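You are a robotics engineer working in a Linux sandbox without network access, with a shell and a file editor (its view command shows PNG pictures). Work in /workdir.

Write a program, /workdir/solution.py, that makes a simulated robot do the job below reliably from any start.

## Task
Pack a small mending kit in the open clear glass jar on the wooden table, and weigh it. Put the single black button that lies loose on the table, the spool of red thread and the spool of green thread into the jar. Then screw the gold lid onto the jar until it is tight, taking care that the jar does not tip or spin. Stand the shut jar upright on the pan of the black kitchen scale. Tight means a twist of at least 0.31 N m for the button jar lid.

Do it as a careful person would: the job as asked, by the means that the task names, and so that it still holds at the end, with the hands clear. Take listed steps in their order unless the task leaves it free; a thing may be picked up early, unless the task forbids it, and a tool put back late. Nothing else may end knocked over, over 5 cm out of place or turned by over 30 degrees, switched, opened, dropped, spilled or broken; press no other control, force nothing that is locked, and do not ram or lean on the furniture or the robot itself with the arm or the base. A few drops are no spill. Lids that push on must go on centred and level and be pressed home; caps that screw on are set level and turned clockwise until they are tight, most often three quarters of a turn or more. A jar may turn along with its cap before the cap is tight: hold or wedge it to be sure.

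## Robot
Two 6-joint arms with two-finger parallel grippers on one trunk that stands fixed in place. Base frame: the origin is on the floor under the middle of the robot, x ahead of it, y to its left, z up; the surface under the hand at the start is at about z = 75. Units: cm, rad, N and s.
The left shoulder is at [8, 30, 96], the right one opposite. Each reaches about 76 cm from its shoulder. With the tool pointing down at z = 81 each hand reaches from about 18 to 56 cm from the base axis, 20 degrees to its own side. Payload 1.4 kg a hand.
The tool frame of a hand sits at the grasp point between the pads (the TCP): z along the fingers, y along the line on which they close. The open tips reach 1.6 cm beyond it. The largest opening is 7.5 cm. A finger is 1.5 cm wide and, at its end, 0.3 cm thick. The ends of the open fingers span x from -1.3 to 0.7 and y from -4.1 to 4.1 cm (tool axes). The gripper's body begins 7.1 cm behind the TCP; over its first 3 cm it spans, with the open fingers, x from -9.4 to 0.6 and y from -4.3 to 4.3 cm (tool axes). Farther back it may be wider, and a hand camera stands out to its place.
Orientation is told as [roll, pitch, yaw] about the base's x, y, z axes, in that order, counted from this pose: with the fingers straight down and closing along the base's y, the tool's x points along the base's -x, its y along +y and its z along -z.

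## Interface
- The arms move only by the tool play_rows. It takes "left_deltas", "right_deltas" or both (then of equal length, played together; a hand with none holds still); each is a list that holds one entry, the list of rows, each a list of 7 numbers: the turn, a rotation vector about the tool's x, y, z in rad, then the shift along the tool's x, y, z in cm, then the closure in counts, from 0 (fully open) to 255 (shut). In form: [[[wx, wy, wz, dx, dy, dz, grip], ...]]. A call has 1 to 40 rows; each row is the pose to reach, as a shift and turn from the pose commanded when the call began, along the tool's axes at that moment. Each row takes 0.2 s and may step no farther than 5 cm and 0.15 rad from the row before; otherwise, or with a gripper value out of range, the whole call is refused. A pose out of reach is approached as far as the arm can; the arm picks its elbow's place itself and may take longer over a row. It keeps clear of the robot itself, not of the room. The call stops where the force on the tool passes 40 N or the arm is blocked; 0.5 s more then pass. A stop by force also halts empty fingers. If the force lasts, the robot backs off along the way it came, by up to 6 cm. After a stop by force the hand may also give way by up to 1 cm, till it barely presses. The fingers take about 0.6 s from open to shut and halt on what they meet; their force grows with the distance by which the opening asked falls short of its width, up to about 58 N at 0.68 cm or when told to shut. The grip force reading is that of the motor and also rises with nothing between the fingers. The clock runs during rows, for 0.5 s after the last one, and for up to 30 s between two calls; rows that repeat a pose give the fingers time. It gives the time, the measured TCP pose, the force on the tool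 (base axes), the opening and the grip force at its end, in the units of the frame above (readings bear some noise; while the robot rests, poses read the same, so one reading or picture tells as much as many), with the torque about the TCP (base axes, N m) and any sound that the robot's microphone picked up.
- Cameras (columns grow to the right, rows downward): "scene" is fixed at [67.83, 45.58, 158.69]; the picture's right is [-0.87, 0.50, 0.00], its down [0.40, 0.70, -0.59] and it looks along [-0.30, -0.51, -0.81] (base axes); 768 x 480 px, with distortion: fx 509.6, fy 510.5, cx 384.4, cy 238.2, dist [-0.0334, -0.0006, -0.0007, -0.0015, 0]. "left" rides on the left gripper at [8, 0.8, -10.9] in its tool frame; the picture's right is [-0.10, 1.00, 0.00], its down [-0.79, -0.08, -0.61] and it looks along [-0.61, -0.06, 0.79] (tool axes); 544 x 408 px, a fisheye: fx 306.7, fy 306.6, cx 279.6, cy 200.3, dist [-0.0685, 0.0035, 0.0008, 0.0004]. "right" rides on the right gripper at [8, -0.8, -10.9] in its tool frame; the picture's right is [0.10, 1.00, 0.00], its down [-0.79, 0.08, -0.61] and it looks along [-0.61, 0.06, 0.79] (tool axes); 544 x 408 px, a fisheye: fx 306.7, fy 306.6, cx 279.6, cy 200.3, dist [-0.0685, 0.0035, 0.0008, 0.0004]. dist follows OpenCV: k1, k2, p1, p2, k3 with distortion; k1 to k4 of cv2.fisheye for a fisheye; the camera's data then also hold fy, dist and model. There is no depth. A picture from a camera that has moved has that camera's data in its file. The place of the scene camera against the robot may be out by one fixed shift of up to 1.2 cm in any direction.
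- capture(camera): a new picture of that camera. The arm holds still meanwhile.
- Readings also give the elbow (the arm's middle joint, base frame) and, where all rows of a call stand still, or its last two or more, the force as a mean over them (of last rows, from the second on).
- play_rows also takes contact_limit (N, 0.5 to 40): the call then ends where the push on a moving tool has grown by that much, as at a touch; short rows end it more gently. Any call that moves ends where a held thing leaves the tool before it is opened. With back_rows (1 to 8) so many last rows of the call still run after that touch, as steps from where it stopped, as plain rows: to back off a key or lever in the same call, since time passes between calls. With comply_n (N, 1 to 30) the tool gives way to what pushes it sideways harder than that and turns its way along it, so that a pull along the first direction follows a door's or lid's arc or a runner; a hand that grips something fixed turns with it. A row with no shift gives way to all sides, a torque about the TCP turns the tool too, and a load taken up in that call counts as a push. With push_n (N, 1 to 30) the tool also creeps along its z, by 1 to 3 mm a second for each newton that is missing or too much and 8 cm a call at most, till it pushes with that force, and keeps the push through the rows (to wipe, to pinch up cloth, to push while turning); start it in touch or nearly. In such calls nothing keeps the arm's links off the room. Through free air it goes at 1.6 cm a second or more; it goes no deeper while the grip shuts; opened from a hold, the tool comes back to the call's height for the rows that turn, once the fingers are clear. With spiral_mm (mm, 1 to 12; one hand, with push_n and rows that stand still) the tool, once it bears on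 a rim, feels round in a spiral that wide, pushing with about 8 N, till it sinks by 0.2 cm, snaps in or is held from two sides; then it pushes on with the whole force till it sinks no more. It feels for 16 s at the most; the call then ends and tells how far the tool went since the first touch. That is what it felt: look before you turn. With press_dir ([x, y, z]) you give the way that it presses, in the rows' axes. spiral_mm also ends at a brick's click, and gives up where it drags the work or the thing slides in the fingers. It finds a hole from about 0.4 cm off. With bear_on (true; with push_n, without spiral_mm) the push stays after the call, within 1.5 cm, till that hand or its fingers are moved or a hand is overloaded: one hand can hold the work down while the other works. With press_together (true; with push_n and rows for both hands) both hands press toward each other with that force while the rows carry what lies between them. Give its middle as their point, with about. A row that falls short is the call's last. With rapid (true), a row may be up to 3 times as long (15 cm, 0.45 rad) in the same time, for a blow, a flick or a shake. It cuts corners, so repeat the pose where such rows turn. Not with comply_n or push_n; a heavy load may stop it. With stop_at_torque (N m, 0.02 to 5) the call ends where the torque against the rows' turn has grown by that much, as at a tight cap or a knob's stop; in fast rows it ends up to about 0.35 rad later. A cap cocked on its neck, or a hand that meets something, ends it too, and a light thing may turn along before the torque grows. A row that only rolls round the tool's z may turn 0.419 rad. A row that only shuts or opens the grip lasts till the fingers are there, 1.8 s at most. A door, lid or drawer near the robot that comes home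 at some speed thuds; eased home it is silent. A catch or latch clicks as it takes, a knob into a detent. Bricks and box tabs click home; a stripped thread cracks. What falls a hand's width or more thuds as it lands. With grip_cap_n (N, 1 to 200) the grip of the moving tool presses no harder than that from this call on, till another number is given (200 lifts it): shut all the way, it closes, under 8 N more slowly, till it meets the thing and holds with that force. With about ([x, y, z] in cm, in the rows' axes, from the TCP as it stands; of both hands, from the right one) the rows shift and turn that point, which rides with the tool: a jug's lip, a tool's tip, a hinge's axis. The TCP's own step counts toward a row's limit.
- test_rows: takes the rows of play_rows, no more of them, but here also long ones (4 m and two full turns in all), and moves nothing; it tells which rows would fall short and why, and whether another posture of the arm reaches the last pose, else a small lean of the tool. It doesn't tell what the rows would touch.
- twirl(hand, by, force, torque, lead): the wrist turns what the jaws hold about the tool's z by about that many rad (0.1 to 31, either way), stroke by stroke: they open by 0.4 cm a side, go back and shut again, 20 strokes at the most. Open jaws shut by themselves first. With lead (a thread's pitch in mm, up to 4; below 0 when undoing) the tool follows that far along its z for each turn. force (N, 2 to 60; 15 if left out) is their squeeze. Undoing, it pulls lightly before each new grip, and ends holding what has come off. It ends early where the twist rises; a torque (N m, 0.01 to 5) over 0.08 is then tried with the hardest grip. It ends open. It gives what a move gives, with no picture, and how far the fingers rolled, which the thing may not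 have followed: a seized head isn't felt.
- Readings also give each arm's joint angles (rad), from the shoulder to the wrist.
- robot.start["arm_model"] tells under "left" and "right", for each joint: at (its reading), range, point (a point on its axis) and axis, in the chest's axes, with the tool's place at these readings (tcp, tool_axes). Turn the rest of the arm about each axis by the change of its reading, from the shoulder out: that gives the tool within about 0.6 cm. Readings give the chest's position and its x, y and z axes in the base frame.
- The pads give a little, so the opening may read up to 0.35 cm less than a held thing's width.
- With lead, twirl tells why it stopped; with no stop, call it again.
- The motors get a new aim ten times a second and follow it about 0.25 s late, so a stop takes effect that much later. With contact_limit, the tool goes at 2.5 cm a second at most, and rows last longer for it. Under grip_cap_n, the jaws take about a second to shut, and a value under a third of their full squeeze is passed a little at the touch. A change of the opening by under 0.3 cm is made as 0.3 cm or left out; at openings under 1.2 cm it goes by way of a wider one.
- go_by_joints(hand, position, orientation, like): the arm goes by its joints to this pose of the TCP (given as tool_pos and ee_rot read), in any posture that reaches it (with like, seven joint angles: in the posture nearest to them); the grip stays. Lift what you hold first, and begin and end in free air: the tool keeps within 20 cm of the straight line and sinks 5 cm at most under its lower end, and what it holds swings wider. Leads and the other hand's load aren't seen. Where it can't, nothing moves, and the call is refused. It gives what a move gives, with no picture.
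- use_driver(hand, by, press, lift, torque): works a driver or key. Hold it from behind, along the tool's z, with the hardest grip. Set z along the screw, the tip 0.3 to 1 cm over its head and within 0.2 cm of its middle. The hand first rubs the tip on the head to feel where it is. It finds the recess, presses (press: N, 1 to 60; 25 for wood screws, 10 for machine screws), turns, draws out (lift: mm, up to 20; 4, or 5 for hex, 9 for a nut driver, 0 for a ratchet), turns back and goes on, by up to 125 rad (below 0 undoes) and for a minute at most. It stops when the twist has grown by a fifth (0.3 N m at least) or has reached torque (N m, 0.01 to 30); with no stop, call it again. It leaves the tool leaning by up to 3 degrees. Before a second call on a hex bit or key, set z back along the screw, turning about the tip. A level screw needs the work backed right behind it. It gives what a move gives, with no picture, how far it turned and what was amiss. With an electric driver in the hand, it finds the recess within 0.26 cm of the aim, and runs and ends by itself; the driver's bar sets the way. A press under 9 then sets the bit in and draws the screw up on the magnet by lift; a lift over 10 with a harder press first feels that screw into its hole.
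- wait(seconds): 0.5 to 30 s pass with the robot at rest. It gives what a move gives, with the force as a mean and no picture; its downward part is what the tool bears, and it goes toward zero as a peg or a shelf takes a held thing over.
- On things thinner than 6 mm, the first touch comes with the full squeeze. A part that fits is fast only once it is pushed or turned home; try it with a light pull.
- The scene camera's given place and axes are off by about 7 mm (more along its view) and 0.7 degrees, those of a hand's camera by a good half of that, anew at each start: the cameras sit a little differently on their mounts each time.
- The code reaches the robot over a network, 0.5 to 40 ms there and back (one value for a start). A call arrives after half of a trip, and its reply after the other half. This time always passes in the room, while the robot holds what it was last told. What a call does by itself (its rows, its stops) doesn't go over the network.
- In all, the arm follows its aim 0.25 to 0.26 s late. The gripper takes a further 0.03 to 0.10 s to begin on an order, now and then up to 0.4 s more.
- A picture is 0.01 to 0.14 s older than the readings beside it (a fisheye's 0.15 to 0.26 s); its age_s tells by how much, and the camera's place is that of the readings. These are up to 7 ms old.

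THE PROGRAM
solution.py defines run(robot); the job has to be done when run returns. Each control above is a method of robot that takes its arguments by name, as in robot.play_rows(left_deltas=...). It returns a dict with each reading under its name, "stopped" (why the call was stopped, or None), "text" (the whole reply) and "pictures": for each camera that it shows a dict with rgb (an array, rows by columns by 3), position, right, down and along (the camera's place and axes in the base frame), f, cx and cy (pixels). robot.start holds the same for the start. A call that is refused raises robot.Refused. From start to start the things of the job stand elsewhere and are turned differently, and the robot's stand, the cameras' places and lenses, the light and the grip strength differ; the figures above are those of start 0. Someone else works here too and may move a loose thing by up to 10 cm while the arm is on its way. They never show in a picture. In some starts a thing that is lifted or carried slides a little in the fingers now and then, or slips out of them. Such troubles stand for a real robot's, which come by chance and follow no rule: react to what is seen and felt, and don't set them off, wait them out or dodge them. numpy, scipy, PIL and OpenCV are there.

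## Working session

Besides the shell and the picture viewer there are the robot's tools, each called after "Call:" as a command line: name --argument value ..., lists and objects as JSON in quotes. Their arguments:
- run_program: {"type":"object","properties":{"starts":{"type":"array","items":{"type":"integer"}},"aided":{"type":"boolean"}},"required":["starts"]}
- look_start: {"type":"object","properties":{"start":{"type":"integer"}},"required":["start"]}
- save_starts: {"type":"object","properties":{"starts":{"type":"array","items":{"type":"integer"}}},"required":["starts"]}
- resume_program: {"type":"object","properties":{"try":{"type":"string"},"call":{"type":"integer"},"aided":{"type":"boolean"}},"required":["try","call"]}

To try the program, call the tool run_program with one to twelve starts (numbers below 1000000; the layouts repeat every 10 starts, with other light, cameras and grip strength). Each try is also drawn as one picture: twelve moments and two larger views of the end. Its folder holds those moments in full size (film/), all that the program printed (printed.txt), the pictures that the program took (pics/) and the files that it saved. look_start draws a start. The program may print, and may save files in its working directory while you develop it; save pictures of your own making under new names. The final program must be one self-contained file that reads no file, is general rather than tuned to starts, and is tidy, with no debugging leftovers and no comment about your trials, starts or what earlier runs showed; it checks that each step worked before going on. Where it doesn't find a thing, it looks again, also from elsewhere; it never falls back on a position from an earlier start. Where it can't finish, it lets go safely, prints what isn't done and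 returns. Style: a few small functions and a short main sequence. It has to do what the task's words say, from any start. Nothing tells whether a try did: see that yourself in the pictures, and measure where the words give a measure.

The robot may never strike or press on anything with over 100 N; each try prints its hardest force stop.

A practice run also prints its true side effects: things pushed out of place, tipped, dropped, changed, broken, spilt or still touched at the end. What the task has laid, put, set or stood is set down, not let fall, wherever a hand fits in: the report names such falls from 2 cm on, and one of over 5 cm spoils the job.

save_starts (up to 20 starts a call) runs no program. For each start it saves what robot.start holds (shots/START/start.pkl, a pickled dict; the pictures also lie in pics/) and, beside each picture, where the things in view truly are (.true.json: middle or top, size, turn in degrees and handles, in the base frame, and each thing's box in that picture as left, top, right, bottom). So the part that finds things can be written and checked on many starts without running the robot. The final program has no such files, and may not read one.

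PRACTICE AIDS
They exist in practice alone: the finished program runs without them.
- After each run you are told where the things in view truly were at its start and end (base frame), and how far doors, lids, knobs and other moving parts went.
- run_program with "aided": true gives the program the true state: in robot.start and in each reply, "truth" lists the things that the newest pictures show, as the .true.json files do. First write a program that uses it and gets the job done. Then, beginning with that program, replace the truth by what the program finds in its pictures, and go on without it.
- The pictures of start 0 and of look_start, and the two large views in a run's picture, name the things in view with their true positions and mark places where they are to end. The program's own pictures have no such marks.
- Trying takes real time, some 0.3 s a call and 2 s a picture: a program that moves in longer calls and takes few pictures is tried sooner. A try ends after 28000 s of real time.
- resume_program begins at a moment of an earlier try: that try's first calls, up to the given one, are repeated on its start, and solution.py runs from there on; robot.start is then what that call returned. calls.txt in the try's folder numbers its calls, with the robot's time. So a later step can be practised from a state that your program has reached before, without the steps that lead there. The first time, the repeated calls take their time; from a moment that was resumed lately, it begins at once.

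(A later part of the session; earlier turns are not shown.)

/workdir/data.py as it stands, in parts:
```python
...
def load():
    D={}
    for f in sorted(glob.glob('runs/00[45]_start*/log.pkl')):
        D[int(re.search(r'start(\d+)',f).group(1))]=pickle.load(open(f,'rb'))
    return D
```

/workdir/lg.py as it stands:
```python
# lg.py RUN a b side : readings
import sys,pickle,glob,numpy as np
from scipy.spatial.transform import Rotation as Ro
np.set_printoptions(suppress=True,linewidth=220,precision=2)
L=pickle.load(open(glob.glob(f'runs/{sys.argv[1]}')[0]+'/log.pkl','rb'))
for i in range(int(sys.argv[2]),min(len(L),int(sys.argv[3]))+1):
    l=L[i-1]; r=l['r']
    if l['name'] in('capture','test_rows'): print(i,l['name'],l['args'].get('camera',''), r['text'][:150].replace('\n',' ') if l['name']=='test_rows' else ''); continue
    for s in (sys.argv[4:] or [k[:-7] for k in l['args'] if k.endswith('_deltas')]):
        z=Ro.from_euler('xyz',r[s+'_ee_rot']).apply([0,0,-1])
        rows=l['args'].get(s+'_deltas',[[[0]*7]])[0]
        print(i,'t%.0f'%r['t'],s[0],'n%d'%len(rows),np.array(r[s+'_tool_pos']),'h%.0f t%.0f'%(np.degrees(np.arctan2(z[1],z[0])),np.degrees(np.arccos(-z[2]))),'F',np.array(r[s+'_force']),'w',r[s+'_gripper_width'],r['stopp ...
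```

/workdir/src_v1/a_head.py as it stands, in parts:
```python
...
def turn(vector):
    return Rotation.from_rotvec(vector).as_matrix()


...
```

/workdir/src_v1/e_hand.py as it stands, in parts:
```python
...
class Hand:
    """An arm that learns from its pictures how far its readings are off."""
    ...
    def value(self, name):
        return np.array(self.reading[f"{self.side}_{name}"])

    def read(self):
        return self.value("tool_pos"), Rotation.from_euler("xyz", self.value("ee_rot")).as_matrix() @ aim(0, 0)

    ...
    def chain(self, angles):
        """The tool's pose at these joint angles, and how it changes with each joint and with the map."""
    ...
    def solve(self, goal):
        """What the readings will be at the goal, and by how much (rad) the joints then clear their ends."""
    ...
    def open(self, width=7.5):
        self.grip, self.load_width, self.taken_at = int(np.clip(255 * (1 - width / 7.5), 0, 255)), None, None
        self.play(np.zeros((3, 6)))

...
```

View /workdir/v/a.png

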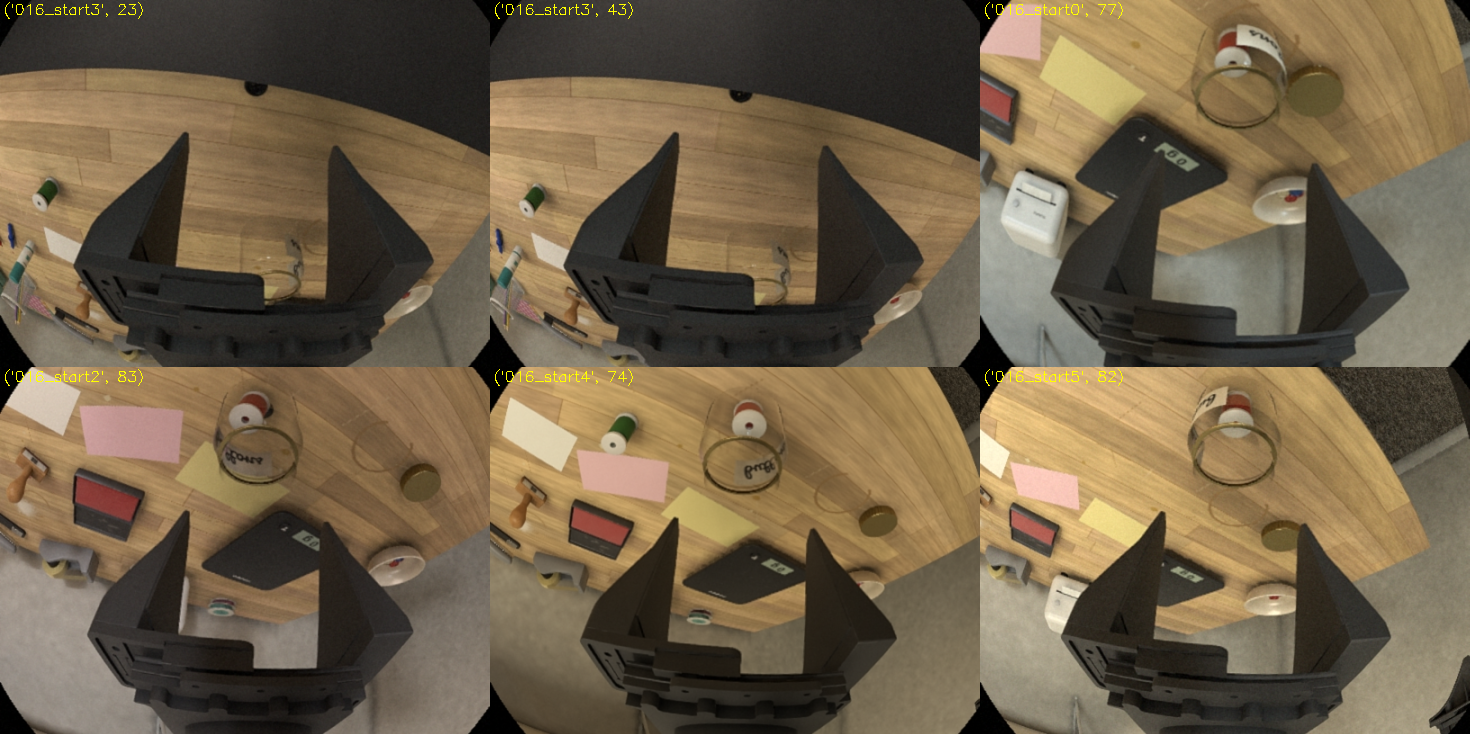

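```bash
cd /workdir && cat > lag.py <<'E'
import sys,os,pickle
exec(''.join(open('/workdir/src/'+f).read() for f in sorted(os.listdir('/workdir/src')) if f[0]<='e'))
np.set_printoptions(suppress=True,linewidth=220,precision=2)
trace=lambda *a:0
def data(run,side):
    class R: start=pickle.load(open(f'runs/{run}/start.pkl','rb'))
    L=pickle.load(open(f'runs/{run}/log.pkl','rb')); H=Hand(R,side); c=H.read(); out=[]; q0=H.value('joint angles')
    for i,l in enumerate(L):
        if l['name']!='play_rows' or side+'_deltas' not in l['args']: continue
        row=np.array(l['args'][side+'_deltas'][0][-1]); c=(c[0]+c[1]@row[3:6], c[1]@turn(row[:3])); H.reading=l['r']
        q=H.value('joint angles'); J=H.chain(q)[1][:,[0,1,3,4,5,6]]
        e=np.linalg.solve(J,gap(H.read(),c)); w=np.r_[H.value('force')/100,H.value('torque')]
        out.append((i+1,(q-q0)[[0,1,3,4,5,6]],e,J.T@w,gap(H.read(),c),'out of reach' in l['r']['text'])); q0=q
    return out
if __name__=='__main__':
    for i,dq,e,tau,g,f in data(sys.argv[1],sys.argv[2]):
        if int(sys.argv[3])<=i<=int(sys.argv[4]): print(i,'dq',np.degrees(dq).round(1),'lag',np.degrees(e).round(1),'tau',tau.round(2),g[:3].round(1),'SHORT'*f)
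E
python3 lag.py 016_start8 left 135 200
```

```text
136 dq [ 34.7  20.2   0.3 -25.1   0.7   7.5] lag [ 0.4  0.5 -0.6 -0.4  0.2 -0.1] tau [-0.17  0.41  0.3   0.03  0.05  0.06] [ 0.4 -0.3  0. ] 
137 dq [ 0.2  2.7  3.4 -7.7  0.  -0.5] lag [ 0.4  0.7  0.1 -0.3  0.6 -0. ] tau [-0.43  0.06  1.09  0.91  0.19  0.01] [-0.1 -0.1 -0.4] 
140 dq [0. 0. 0. 0. 0. 0.] lag [ 0.4  0.7  0.1 -0.3  0.6 -0. ] tau [-0.35 -0.38 -0.04  0.26  0.09  0.01] [-0.1 -0.1 -0.4] 
141 dq [ -3.    2.   36.2 -60.6  -8.2  -9.8] lag [-0.2  0.5  0.6 -0.9 -0.3 -0.4] tau [ 0.19 -0.9  -0.86 -0.39 -0.15  0.07] [-0.2  0.1 -0.3] 
142 dq [ -0.4   9.4   1.9 -11.2  -0.7  -0.2] lag [-0.3  0.5  0.2 -1.  -0.4 -0.1] tau [ 0.27 -0.62 -0.53 -0.28 -0.15  0.03] [ 0.   0.  -0.1] 
143 dq [-0.1  0.1  0.  -0.7 -0.1  0. ] lag [-0.3  0.3 -0.1 -0.4 -0.5  0.1] tau [ 0.23  0.13  0.55  0.24 -0.13  0.05] [ 0.1  0.  -0. ] 
144 dq [-0.2  0.   0.  -0.3 -0.4  0.1] lag [-0.1  0.3 -0.1 -0.1 -0.   0. ] tau [-0.01 -0.58 -0.66 -0.34 -0.03 -0.01] [-0.   0.  -0.1] 
145 dq [ 0.  -7.3 -0.4  8.4  0.   0. ] lag [-0.1 -0.7 -0.4  0.6 -0.1 -0.1] tau [ 0.15  1.11  1.    0.49 -0.04  0.04] [ 0.3 -0.   0.4] 
146 dq [ -0.1 -24.  -10.7  34.2   0.    0. ] lag [-0.1 -0.4 -0.8  0.7 -0.2 -0.1] tau [ 0.13  0.73  0.86  0.26 -0.02 -0.01] [ 0.3 -0.1  0.6] 
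147 dq [ 14.7   9.2 -10.6   4.4 -11.  -13. ] lag [-0.   0.4 -0.4  0.1 -0.6 -0.2] tau [-0.06  0.41  1.47  0.86  0.04  0.11] [ 0.  -0.2  0. ] 
148 dq [  2.7   8.3   0.3 -16.1  -1.3   4.7] lag [ 0.2  0.7 -0.1 -0.2 -0.3  0.1] tau [-0.23 -0.77 -0.25  0.01 -0.01 -0.02] [-0.1 -0.2 -0.3] 
149 dq [ 0.3  0.5  0.1 -0.6  0.   0.4] lag [ 0.1  0.5  0.2 -0.  -0.1 -0.2] tau [-0.41 -0.57 -0.47 -0.16  0.08 -0.02] [-0.2  0.1 -0.5] 
150 dq [ 0.   0.   0.1  0.3  0.1 -0.1] lag [-0.1  0.4  0.4 -0.1 -0.1 -0.4] tau [-0.24 -0.67 -0.49 -0.16 -0.   -0.01] [-0.2  0.2 -0.4] 
152 dq [-0.2  0.7  0.9 -1.1  0.   0. ] lag [-0.1  0.4  0.4 -0.5 -0.1 -0.5] tau [-0.09 -0.59 -0.39 -0.08 -0.07  0.07] [-0.   0.1 -0.3] 
153 dq [ 0.   0.   0.  -0.1  0.  -0.5] lag [-0.1  0.4  0.4 -0.8 -0.1 -0.1] tau [ 0.01 -0.56 -0.37 -0.1  -0.07  0.03] [ 0.   0.1 -0.3] 
154 dq [ 0.   0.   0.2 -1.   0.   0. ] lag [-0.1  0.4  0.2 -0.2 -0.2  0.2] tau [-0.06 -0.59 -0.72 -0.3  -0.01 -0.01] [-0.1  0.1 -0.3] 
155 dq [-0.1  0.   0.   0.5 -0.1  0.4] lag [-0.1  0.5 -0.1 -0.  -0.1  0.1] tau [ 0.11 -0.42 -0.41 -0.14 -0.05  0.03] [ 0.   0.  -0.2] 
156 dq [0. 0. 0. 0. 0. 0.] lag [-0.   0.5 -0.4  0.2  0.1 -0. ] tau [ 0.51  0.07  0.82  0.45 -0.27  0.07] [ 0.1 -0.  -0.1] 
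158 dq [-0.3  0.3  0.   0.  -0.1 -0.2] lag [-0.   0.5 -0.3 -0.3 -0.1 -0.2] tau [ 0.51  0.16  1.2   0.69 -0.28  0.16] [ 0.2 -0.1 -0.1] 
159 dq [ 0.   0.6  0.  -0.4  0.   0. ] lag [-0.1  0.5  0.1 -1.1 -0.2 -0.4] tau [ 0.6  -0.1   0.37  0.27 -0.28  0.14] [ 0.2 -0.1 -0.1] 
160 dq [ 0.   0.5  0.2 -1.9  0.  -0.3] lag [-0.1  0.3  0.6 -0.8 -0.3 -0.2] tau [-0.15 -0.81 -0.85 -0.33 -0.01  0.07] [-0.1  0.1 -0.3] 
161 dq [ 0.2  0.2  0.2 -0.5  0.   0. ] lag [-0.   0.8  0.4 -0.4 -0.2  0.1] tau [ 0.16 -0.92 -0.36 -0.06 -0.18  0.06] [-0.2  0.1 -0.6] 
162 dq [ 0.1  0.6 -0.8  0.7  0.1  0.1] lag [ 0.4  1.5 -0.2  0.6  0.4  0.3] tau [-0.27 -1.07  0.56  0.54 -0.07  0.09] [-0.4  0.1 -1.1] 
163 dq [ 0.9  1.4 -3.8  5.2  1.7 -0.1] lag [ 0.4  1.6  0.3  1.3  0.7 -0.1] tau [-0.21 -1.3   0.1   0.35 -0.15  0.05] [-0.8  0.4 -1.5] 
164 dq [ 0.8  1.1 -2.6  3.7  1.7 -0.5] lag [ 0.4  1.6  0.6  2.8  0.8 -0.4] tau [-0.16 -1.45 -0.11  0.33 -0.14  0.11] [-1.4  0.9 -2. ] 
166 dq [ 0.1  0.  -0.9  2.3  0.   0. ] lag [ 0.2  0.3 -0.   3.4  0.6 -0.4] tau [-0.55 -0.31 -0.23 -0.12  0.13  0.01] [-1.   0.7 -0.9] 
167 dq [-1.7 -5.   6.  -2.8 -2.5  0.1] lag [-0.3 -0.6  0.4 -0.4 -0.5 -0. ] tau [ 0.24  0.6  -0.46 -0.4   0.07  0.02] [0.  0.1 0.3] 
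168 dq [-0.5 -0.8  0.7 -4.1 -1.2  0.2] lag [-0.4 -0.5  0.3 -0.5 -0.6  0.3] tau [-0.03 -0.   -0.89 -0.52  0.12 -0.05] [0.1 0.  0.3] 
170 dq [-0.3  0.1  2.5 -5.8 -0.7  0.9] lag [-0.4  0.5  0.2 -0.2 -0.7  0.3] tau [ 0.5  -0.81 -0.85 -0.34 -0.24  0.05] [-0.1  0.1 -0.4] 
171 dq [-0.2  1.   0.1  0.  -0.5  0.1] lag [-0.2  0.6 -0.1  0.3 -0.3  0.1] tau [-0.05 -0.47 -0.24 -0.09 -0.06 -0.  ] [-0.1  0.1 -0.4] 
173 dq [ 0.1  0.2  0.4  0.1  0.2 -0.1] lag [-0.1  0.7 -0.1 -0.3 -0.1  0. ] tau [ 0.14  0.07  0.69  0.36 -0.12  0.03] [ 0.1  0.  -0.3] 
174 dq [ 0.1  0.8  0.  -1.5  0.3  0.1] lag [-0.1  0.5  0.1 -0.3 -0.1 -0.1] tau [-0.62 -0.67 -0.86 -0.34  0.17 -0.05] [-0.   0.1 -0.3] 
175 dq [ 0.   0.4  0.2 -0.8 -0.1  0. ] lag [-0.   0.5  0.4 -0.4 -0.  -0.1] tau [-0.01 -1.2  -1.23 -0.52 -0.13  0.02] [-0.1  0.1 -0.4] 
176 dq [ 0.1  0.2  0.1 -0.5  0.1  0.1] lag [ 0.1  1.   0.1 -0.2  0.  -0.2] tau [-0.27 -1.03 -0.49 -0.11 -0.05 -0.  ] [-0.2  0.  -0.6] 
177 dq [ 0.2  0.8 -1.4  1.2  0.2 -0.1] lag [ 0.6  1.5 -0.1  0.2  0.6 -0.2] tau [-0.64 -1.26  0.26  0.37 -0.06  0.08] [-0.3 -0.1 -1. ] 
178 dq [ 0.7  0.8 -3.   4.9  1.5 -0.4] lag [ 0.9  1.9  0.1  0.4  1.  -0.4] tau [-0.68 -2.44 -0.43  0.29 -0.11  0.13] [-0.6  0.  -1.4] 
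179 dq [ 1.5  1.4 -2.9  3.   1.9 -0.7] lag [ 0.3  1.6  0.6  2.5  1.  -0.5] tau [-0.05 -1.44 -0.08  0.27 -0.23  0.13] [-1.2  0.9 -2. ] 
181 dq [ 0.   0.  -1.   2.6  0.1  0. ] lag [ 0.3  0.1  0.1  2.8  0.8 -0.4] tau [-0.01  0.01  0.19  0.09 -0.07  0.03] [-0.9  0.6 -0.8] 
182 dq [-1.9 -5.   6.1 -3.2 -2.5  0.1] lag [-0.2 -0.5  0.3 -0.4 -0.4  0.3] tau [-0.2  -0.26 -1.29 -0.71  0.2  -0.08] [0.  0.  0.2] 
183 dq [-0.5 -0.5  0.3 -3.3 -1.2  0.8] lag [-0.2 -0.5  0.4 -0.9 -0.3  0.5] tau [ 0.27 -0.09 -0.42 -0.24 -0.03 -0.05] [ 0.1 -0.   0.3] 
185 dq [-0.7  0.   3.7 -7.9 -1.4  1.1] lag [-0.2  0.4  0.4 -0.9 -0.3  0.3] tau [ 0.19 -0.91 -1.04 -0.47 -0.12  0.03] [-0.   0.  -0.2] 
186 dq [ 0.   0.5  0.4 -0.5  0.   0. ] lag [-0.2  0.8  0.1 -0.5 -0.4  0.1] tau [ 0.19 -0.9  -0.64 -0.25 -0.16  0.01] [-0.   0.1 -0.4] 
187 dq [ 0.   0.5  0.  -0.1  0.   0. ] lag [-0.3  0.6 -0.1 -0.  -0.5 -0.1] tau [ 0.3  -0.8  -0.57 -0.21 -0.2   0.07] [-0.   0.1 -0.3] 
189 dq [-0.1  0.5 -0.1  0.1 -0.5 -0.3] lag [-0.1  0.6 -0.2 -0.2  0.   0. ] tau [ 0.67 -0.32  0.27  0.16 -0.32  0.09] [ 0.1  0.  -0.2] 
190 dq [ 0.2  0.7  0.1 -1.2  0.7  0.2] lag [-0.3  0.4 -0.  -0.2 -0.3 -0.1] tau [-0.23 -0.62 -1.04 -0.45  0.04 -0.04] [ 0.   0.1 -0.2] 
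191 dq [-0.2  0.3  0.3 -0.7 -0.4 -0.1] lag [-0.2  0.5  0.1 -0.2 -0.2 -0.1] tau [ 0.43  0.52  1.19  0.56 -0.23  0.11] [-0.   0.1 -0.3] 
192 dq [ 0.2  0.7  0.  -0.2  0.   0.1] lag [ 0.   0.7 -0.3 -0.6  0.2  0.1] tau [ 0.1  -0.46  0.15  0.15 -0.17  0.07] [ 0.2 -0.1 -0.2] 
193 dq [ 0.5  1.3 -1.3  1.   0.6  0.2] lag [ 0.1  0.3 -0.6 -0.5  0.5 -0.2] tau [ 0.09  0.55  1.61  0.8  -0.11  0.05] [ 0.5 -0.2  0.2] 
194 dq [ 0.7  0.1 -2.5  4.9  1.5 -0.8] lag [ 0.1  0.2 -1.   0.   0.7 -0.5] tau [ 0.43  1.28  2.24  1.06 -0.18  0.1 ] [ 0.6 -0.2  0.3] 
195 dq [ 0.7  0.3 -3.   5.6  1.6 -0.9] lag [-0.   0.5 -1.  -0.3  0.9 -0.4] tau [ 0.04  0.4   1.5   0.82 -0.17  0.11] [ 0.7 -0.1  0.2] 
197 dq [ 0.   0.  -0.6  0.2  0.3  0. ] lag [ 0.   0.5 -0.3 -0.6  0.4 -0.5] tau [-0.2   0.24  1.14  0.68 -0.05  0.16] [ 0.4 -0.1 -0. ] 
199 dq [ 11.    8.3  18.7 -50.6  31.4  21.7] lag [ 0.1  0.6  0.2 -0.5  0.1  0.3] tau [-0.22 -0.92 -0.86 -0.49  0.09 -0.07] [-0.1  0.1 -0.3] 
200 dq [ 0.3 -0.1  0.5  0.4  0.4  1.2] lag [-0.1  0.2  0.2  0.  -0.2  0.2] tau [-0.38  0.43  0.1   0.17  0.11 -0.07] [-0.2  0.1 -0.3] 
```

```bash
cd /workdir && sed -n '/STEP stand/,$p' runs/016_start5/trace.txt; python3 lg.py 016_start5 268 284; echo; sed -n '/STEP stand/,$p' runs/016_start7/trace.txt | tail -6;  python3 lg.py 016_start7 250 268; python3 - <<'E'
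import pickle,numpy as np
np.set_printoptions(suppress=True,linewidth=220,precision=2)
s=pickle.load(open('/workdir/runs/016_start5/start.pkl','rb')); m=s['arm_model']['left']
print(np.array(m['range']).T); print(np.array(m['point']).T, m['tcp'])
L=pickle.load(open('/workdir/runs/016_start5/log.pkl','rb'))
for i in (274,275,276): print(L[i-1]['r']['left_joint angles'], [t for t in L[i-1]['r']['text'].split('\n') if 'reach' in t])
E
```

```text
#255 t350 STEP stand the jar on the scale
#256 t350 find the scale 0.71 [73.67 6.31 76.80] -6.67 25
#258 t351 choose 0.00 8.75 [-50.94 70]
#261 t355 fix left [0.40 -0.19 -0.54 0.12 -0.55 0.01] 1.69
#261 t355 find the shut jar 0.65 [36.44 -7.09 85.15] None 2.50
#262 t355 choose 0.00 8.98 [-50.80 70]
#267 t364 shut left 5.98 58.20
#276 t380 find the scale 0.60 [73.71 6.27 76.80] -6.67 2.40
#286 t393 touch left [0.13 -0.27 0.11] 2 [-0.80 1.50 -1.80]
268 t366 l n5 [34.92 -6.22 84.2 ] h-55 t63 F [-0.7 -1.  -5.2] w 5.98   
269 t367 l n7 [34.58 -5.84 87.07] h-55 t61 F [ 0.5  0.7 -3.9] w 5.98   
270 t369 l n3 [34.79 -6.18 87.71] h-55 t62 F [ 0.2  0.8 -4.9] w 5.98   
271 t376 l n35 [74.79  4.88 89.32] h-24 t66 F [-4.1  1.3 -1.1] w 5.97   
272 t377 l n3 [74.99  5.79 87.16] h-23 t66 F [ 6.8 -2.8 -2.5] w 5.97   
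273 t378 l n2 [74.67  6.25 86.94] h-23 t66 F [17.6 -4.7 -2.5] w 5.97   
274 t379 l n2 [74.47  6.08 86.95] h-22 t65 F [-1.9  1.4 -3.5] w 5.97   
275 t380 l n2 [74.71  6.   88.84] h-22 t66 F [10.7 -3.6 -1.3] w 5.97   
276 capture scene 
277 t381 l n2 [74.45  5.87 89.4 ] h-23 t65 F [-3.5  1.4 -2.4] w 5.97   
278 t385 l n18 [35.93 -6.38 88.72] h-54 t64 F [ 2.9 -2.6 -4.3] w 5.97   
279 t386 l n2 [35.44 -6.77 90.4 ] h-55 t66 F [-0.2 -0.5 -4.6] w 5.97   
280 t387 l n4 [35.89 -7.65 86.08] h-55 t67 F [ 0.3 -0.7 -0.7] w 5.97   
281 t388 l n2 [35.64 -7.14 84.9 ] h-55 t66 F [ 0.6 -1.6 -0.6] w 5.97   
282 t389 l n2 [35.55 -6.95 84.58] h-55 t66 F [ 0.5 -0.5  0.4] w 5.97   
283 t390 l n2 [35.42 -6.96 84.32] h-55 t66 F [-0.1 -0.8 -0.3] w 5.97   
284 t391 l n2 [35.49 -6.97 83.98] h-55 t66 F [-0.2  1.1  0.6] w 5.97   

#265 t362 ! far as the arm can: row 1 (row 1: the arm can't take that pose from this posture; short by 1.2 cm and 0.0 rad)
#266 t363 ! far as the arm can: row 1 (row 1: the arm can't take that pose from this posture; short by 1.3 cm and 0.0 rad)
#267 t364 ! far as the arm can: row 1 (row 1: the arm can't take that pose from this posture; short by 1.2 cm and 0.0 rad)
#268 t364 ! far as the arm can: row 1 (row 1: the arm can't take that pose from this posture; short by 1.2 cm and 0.0 rad)
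#269 t364 fix left [0.36 0.11 0.34 -0.40 0.25 -0.23] 1.15
#269 t364 find the shut jar 0.50 [75.06 4.95 86.95] None 12
250 t342 l n2 [75.21  4.23 87.01] h-18 t70 F [ 4.8 -2.2 -2.1] w 5.98   
251 t343 l n2 [74.93  4.32 87.03] h-18 t69 F [-2.5  1.3 -2.7] w 5.98   
252 t344 l n2 [74.86  4.34 87.55] h-18 t68 F [-3.3  1.6 -3.4] w 5.98   
253 capture scene 
254 t346 l n3 [75.15  4.19 88.02] h-18 t70 F [ 4.7 -1.2 -3.2] w 5.98   
255 t347 l n2 [75.15  4.29 87.98] h-18 t69 F [-13.2   4.7  -1.5] w 5.98   
256 t348 l n3 [75.56  4.09 89.22] h-18 t71 F [-0.3  0.  -0.7] w 7.45   
257 t350 l n9 [71.43  5.57 95.2 ] h-18 t73 F [ 8.3 -3.1 -0.1] w 7.45   
258 t352 l n11 [66.78  7.35 97.94] h-18 t50 F [ 1.6 -1.1 -0.2] w 7.45  FALLSHORT 
259 t353 l n6 [66.66  7.5  97.43] h-18 t49 F [-3.4  1.9 -0.3] w 7.45  FALLSHORT 
260 t354 l n6 [66.52  7.51 97.87] h-18 t49 F [-2.9  1.4 -0.3] w 7.45  FALLSHORT 
261 t355 l n6 [66.25  7.61 96.82] h-18 t48 F [ 3.4 -2.3 -1.1] w 7.45  FALLSHORT 
262 t356 l n6 [65.88  7.82 97.2 ] h-18 t47 F [ 4.5 -1.8 -0.2] w 7.45  FALLSHORT 
263 t359 l n15 [35.57 19.2  95.51] h-9 t14 F [ 3.4 -1.6  1.2] w 7.45   
264 t361 l n13 [54.43 11.94 97.22] h-14 t22 F [ 3.4 -1.5  1.3] w 7.45  FALLSHORT 
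265 t362 l n5 [54.39 11.98 97.15] h-14 t21 F [-0.4 -0.6  1.2] w 7.45  FALLSHORT 
266 t363 l n5 [54.51 11.9  97.43] h-14 t22 F [-3.   0.3 -0.4] w 7.45  FALLSHORT 
267 t364 l n5 [54.63 11.89 97.39] h-14 t22 F [-3.1  0.7 -0.3] w 7.45  FALLSHORT 
268 t364 l n5 [54.73 11.82 97.3 ] h-14 t22 F [-3.5  0.9  0.3] w 7.45  FALLSHORT 
[[-2.58 -1.54  0.    0.03 -1.54  0.03 -2.06]
 [ 3.02  2.06  0.    3.05  1.54  3.11  2.06]]
[[ 6.    8.    8.   19.77 44.12 47.94 43.93]
 [30.   29.98 29.98 29.89 29.71 29.68 29.74]
 [-4.09  0.    0.   23.63 17.08  9.61  6.15]] [39.29, 29.89, -6.87]
[0.319, 1.306, 0.0, 0.578, 0.122, 1.504, 0.028] []
[0.319, 1.311, 0.0, 0.501, 0.183, 1.504, 0.026] []Traceback (most recent call last):
  File "<stdin>", line 6, in <module>
KeyError: 'left_joint angles'
```

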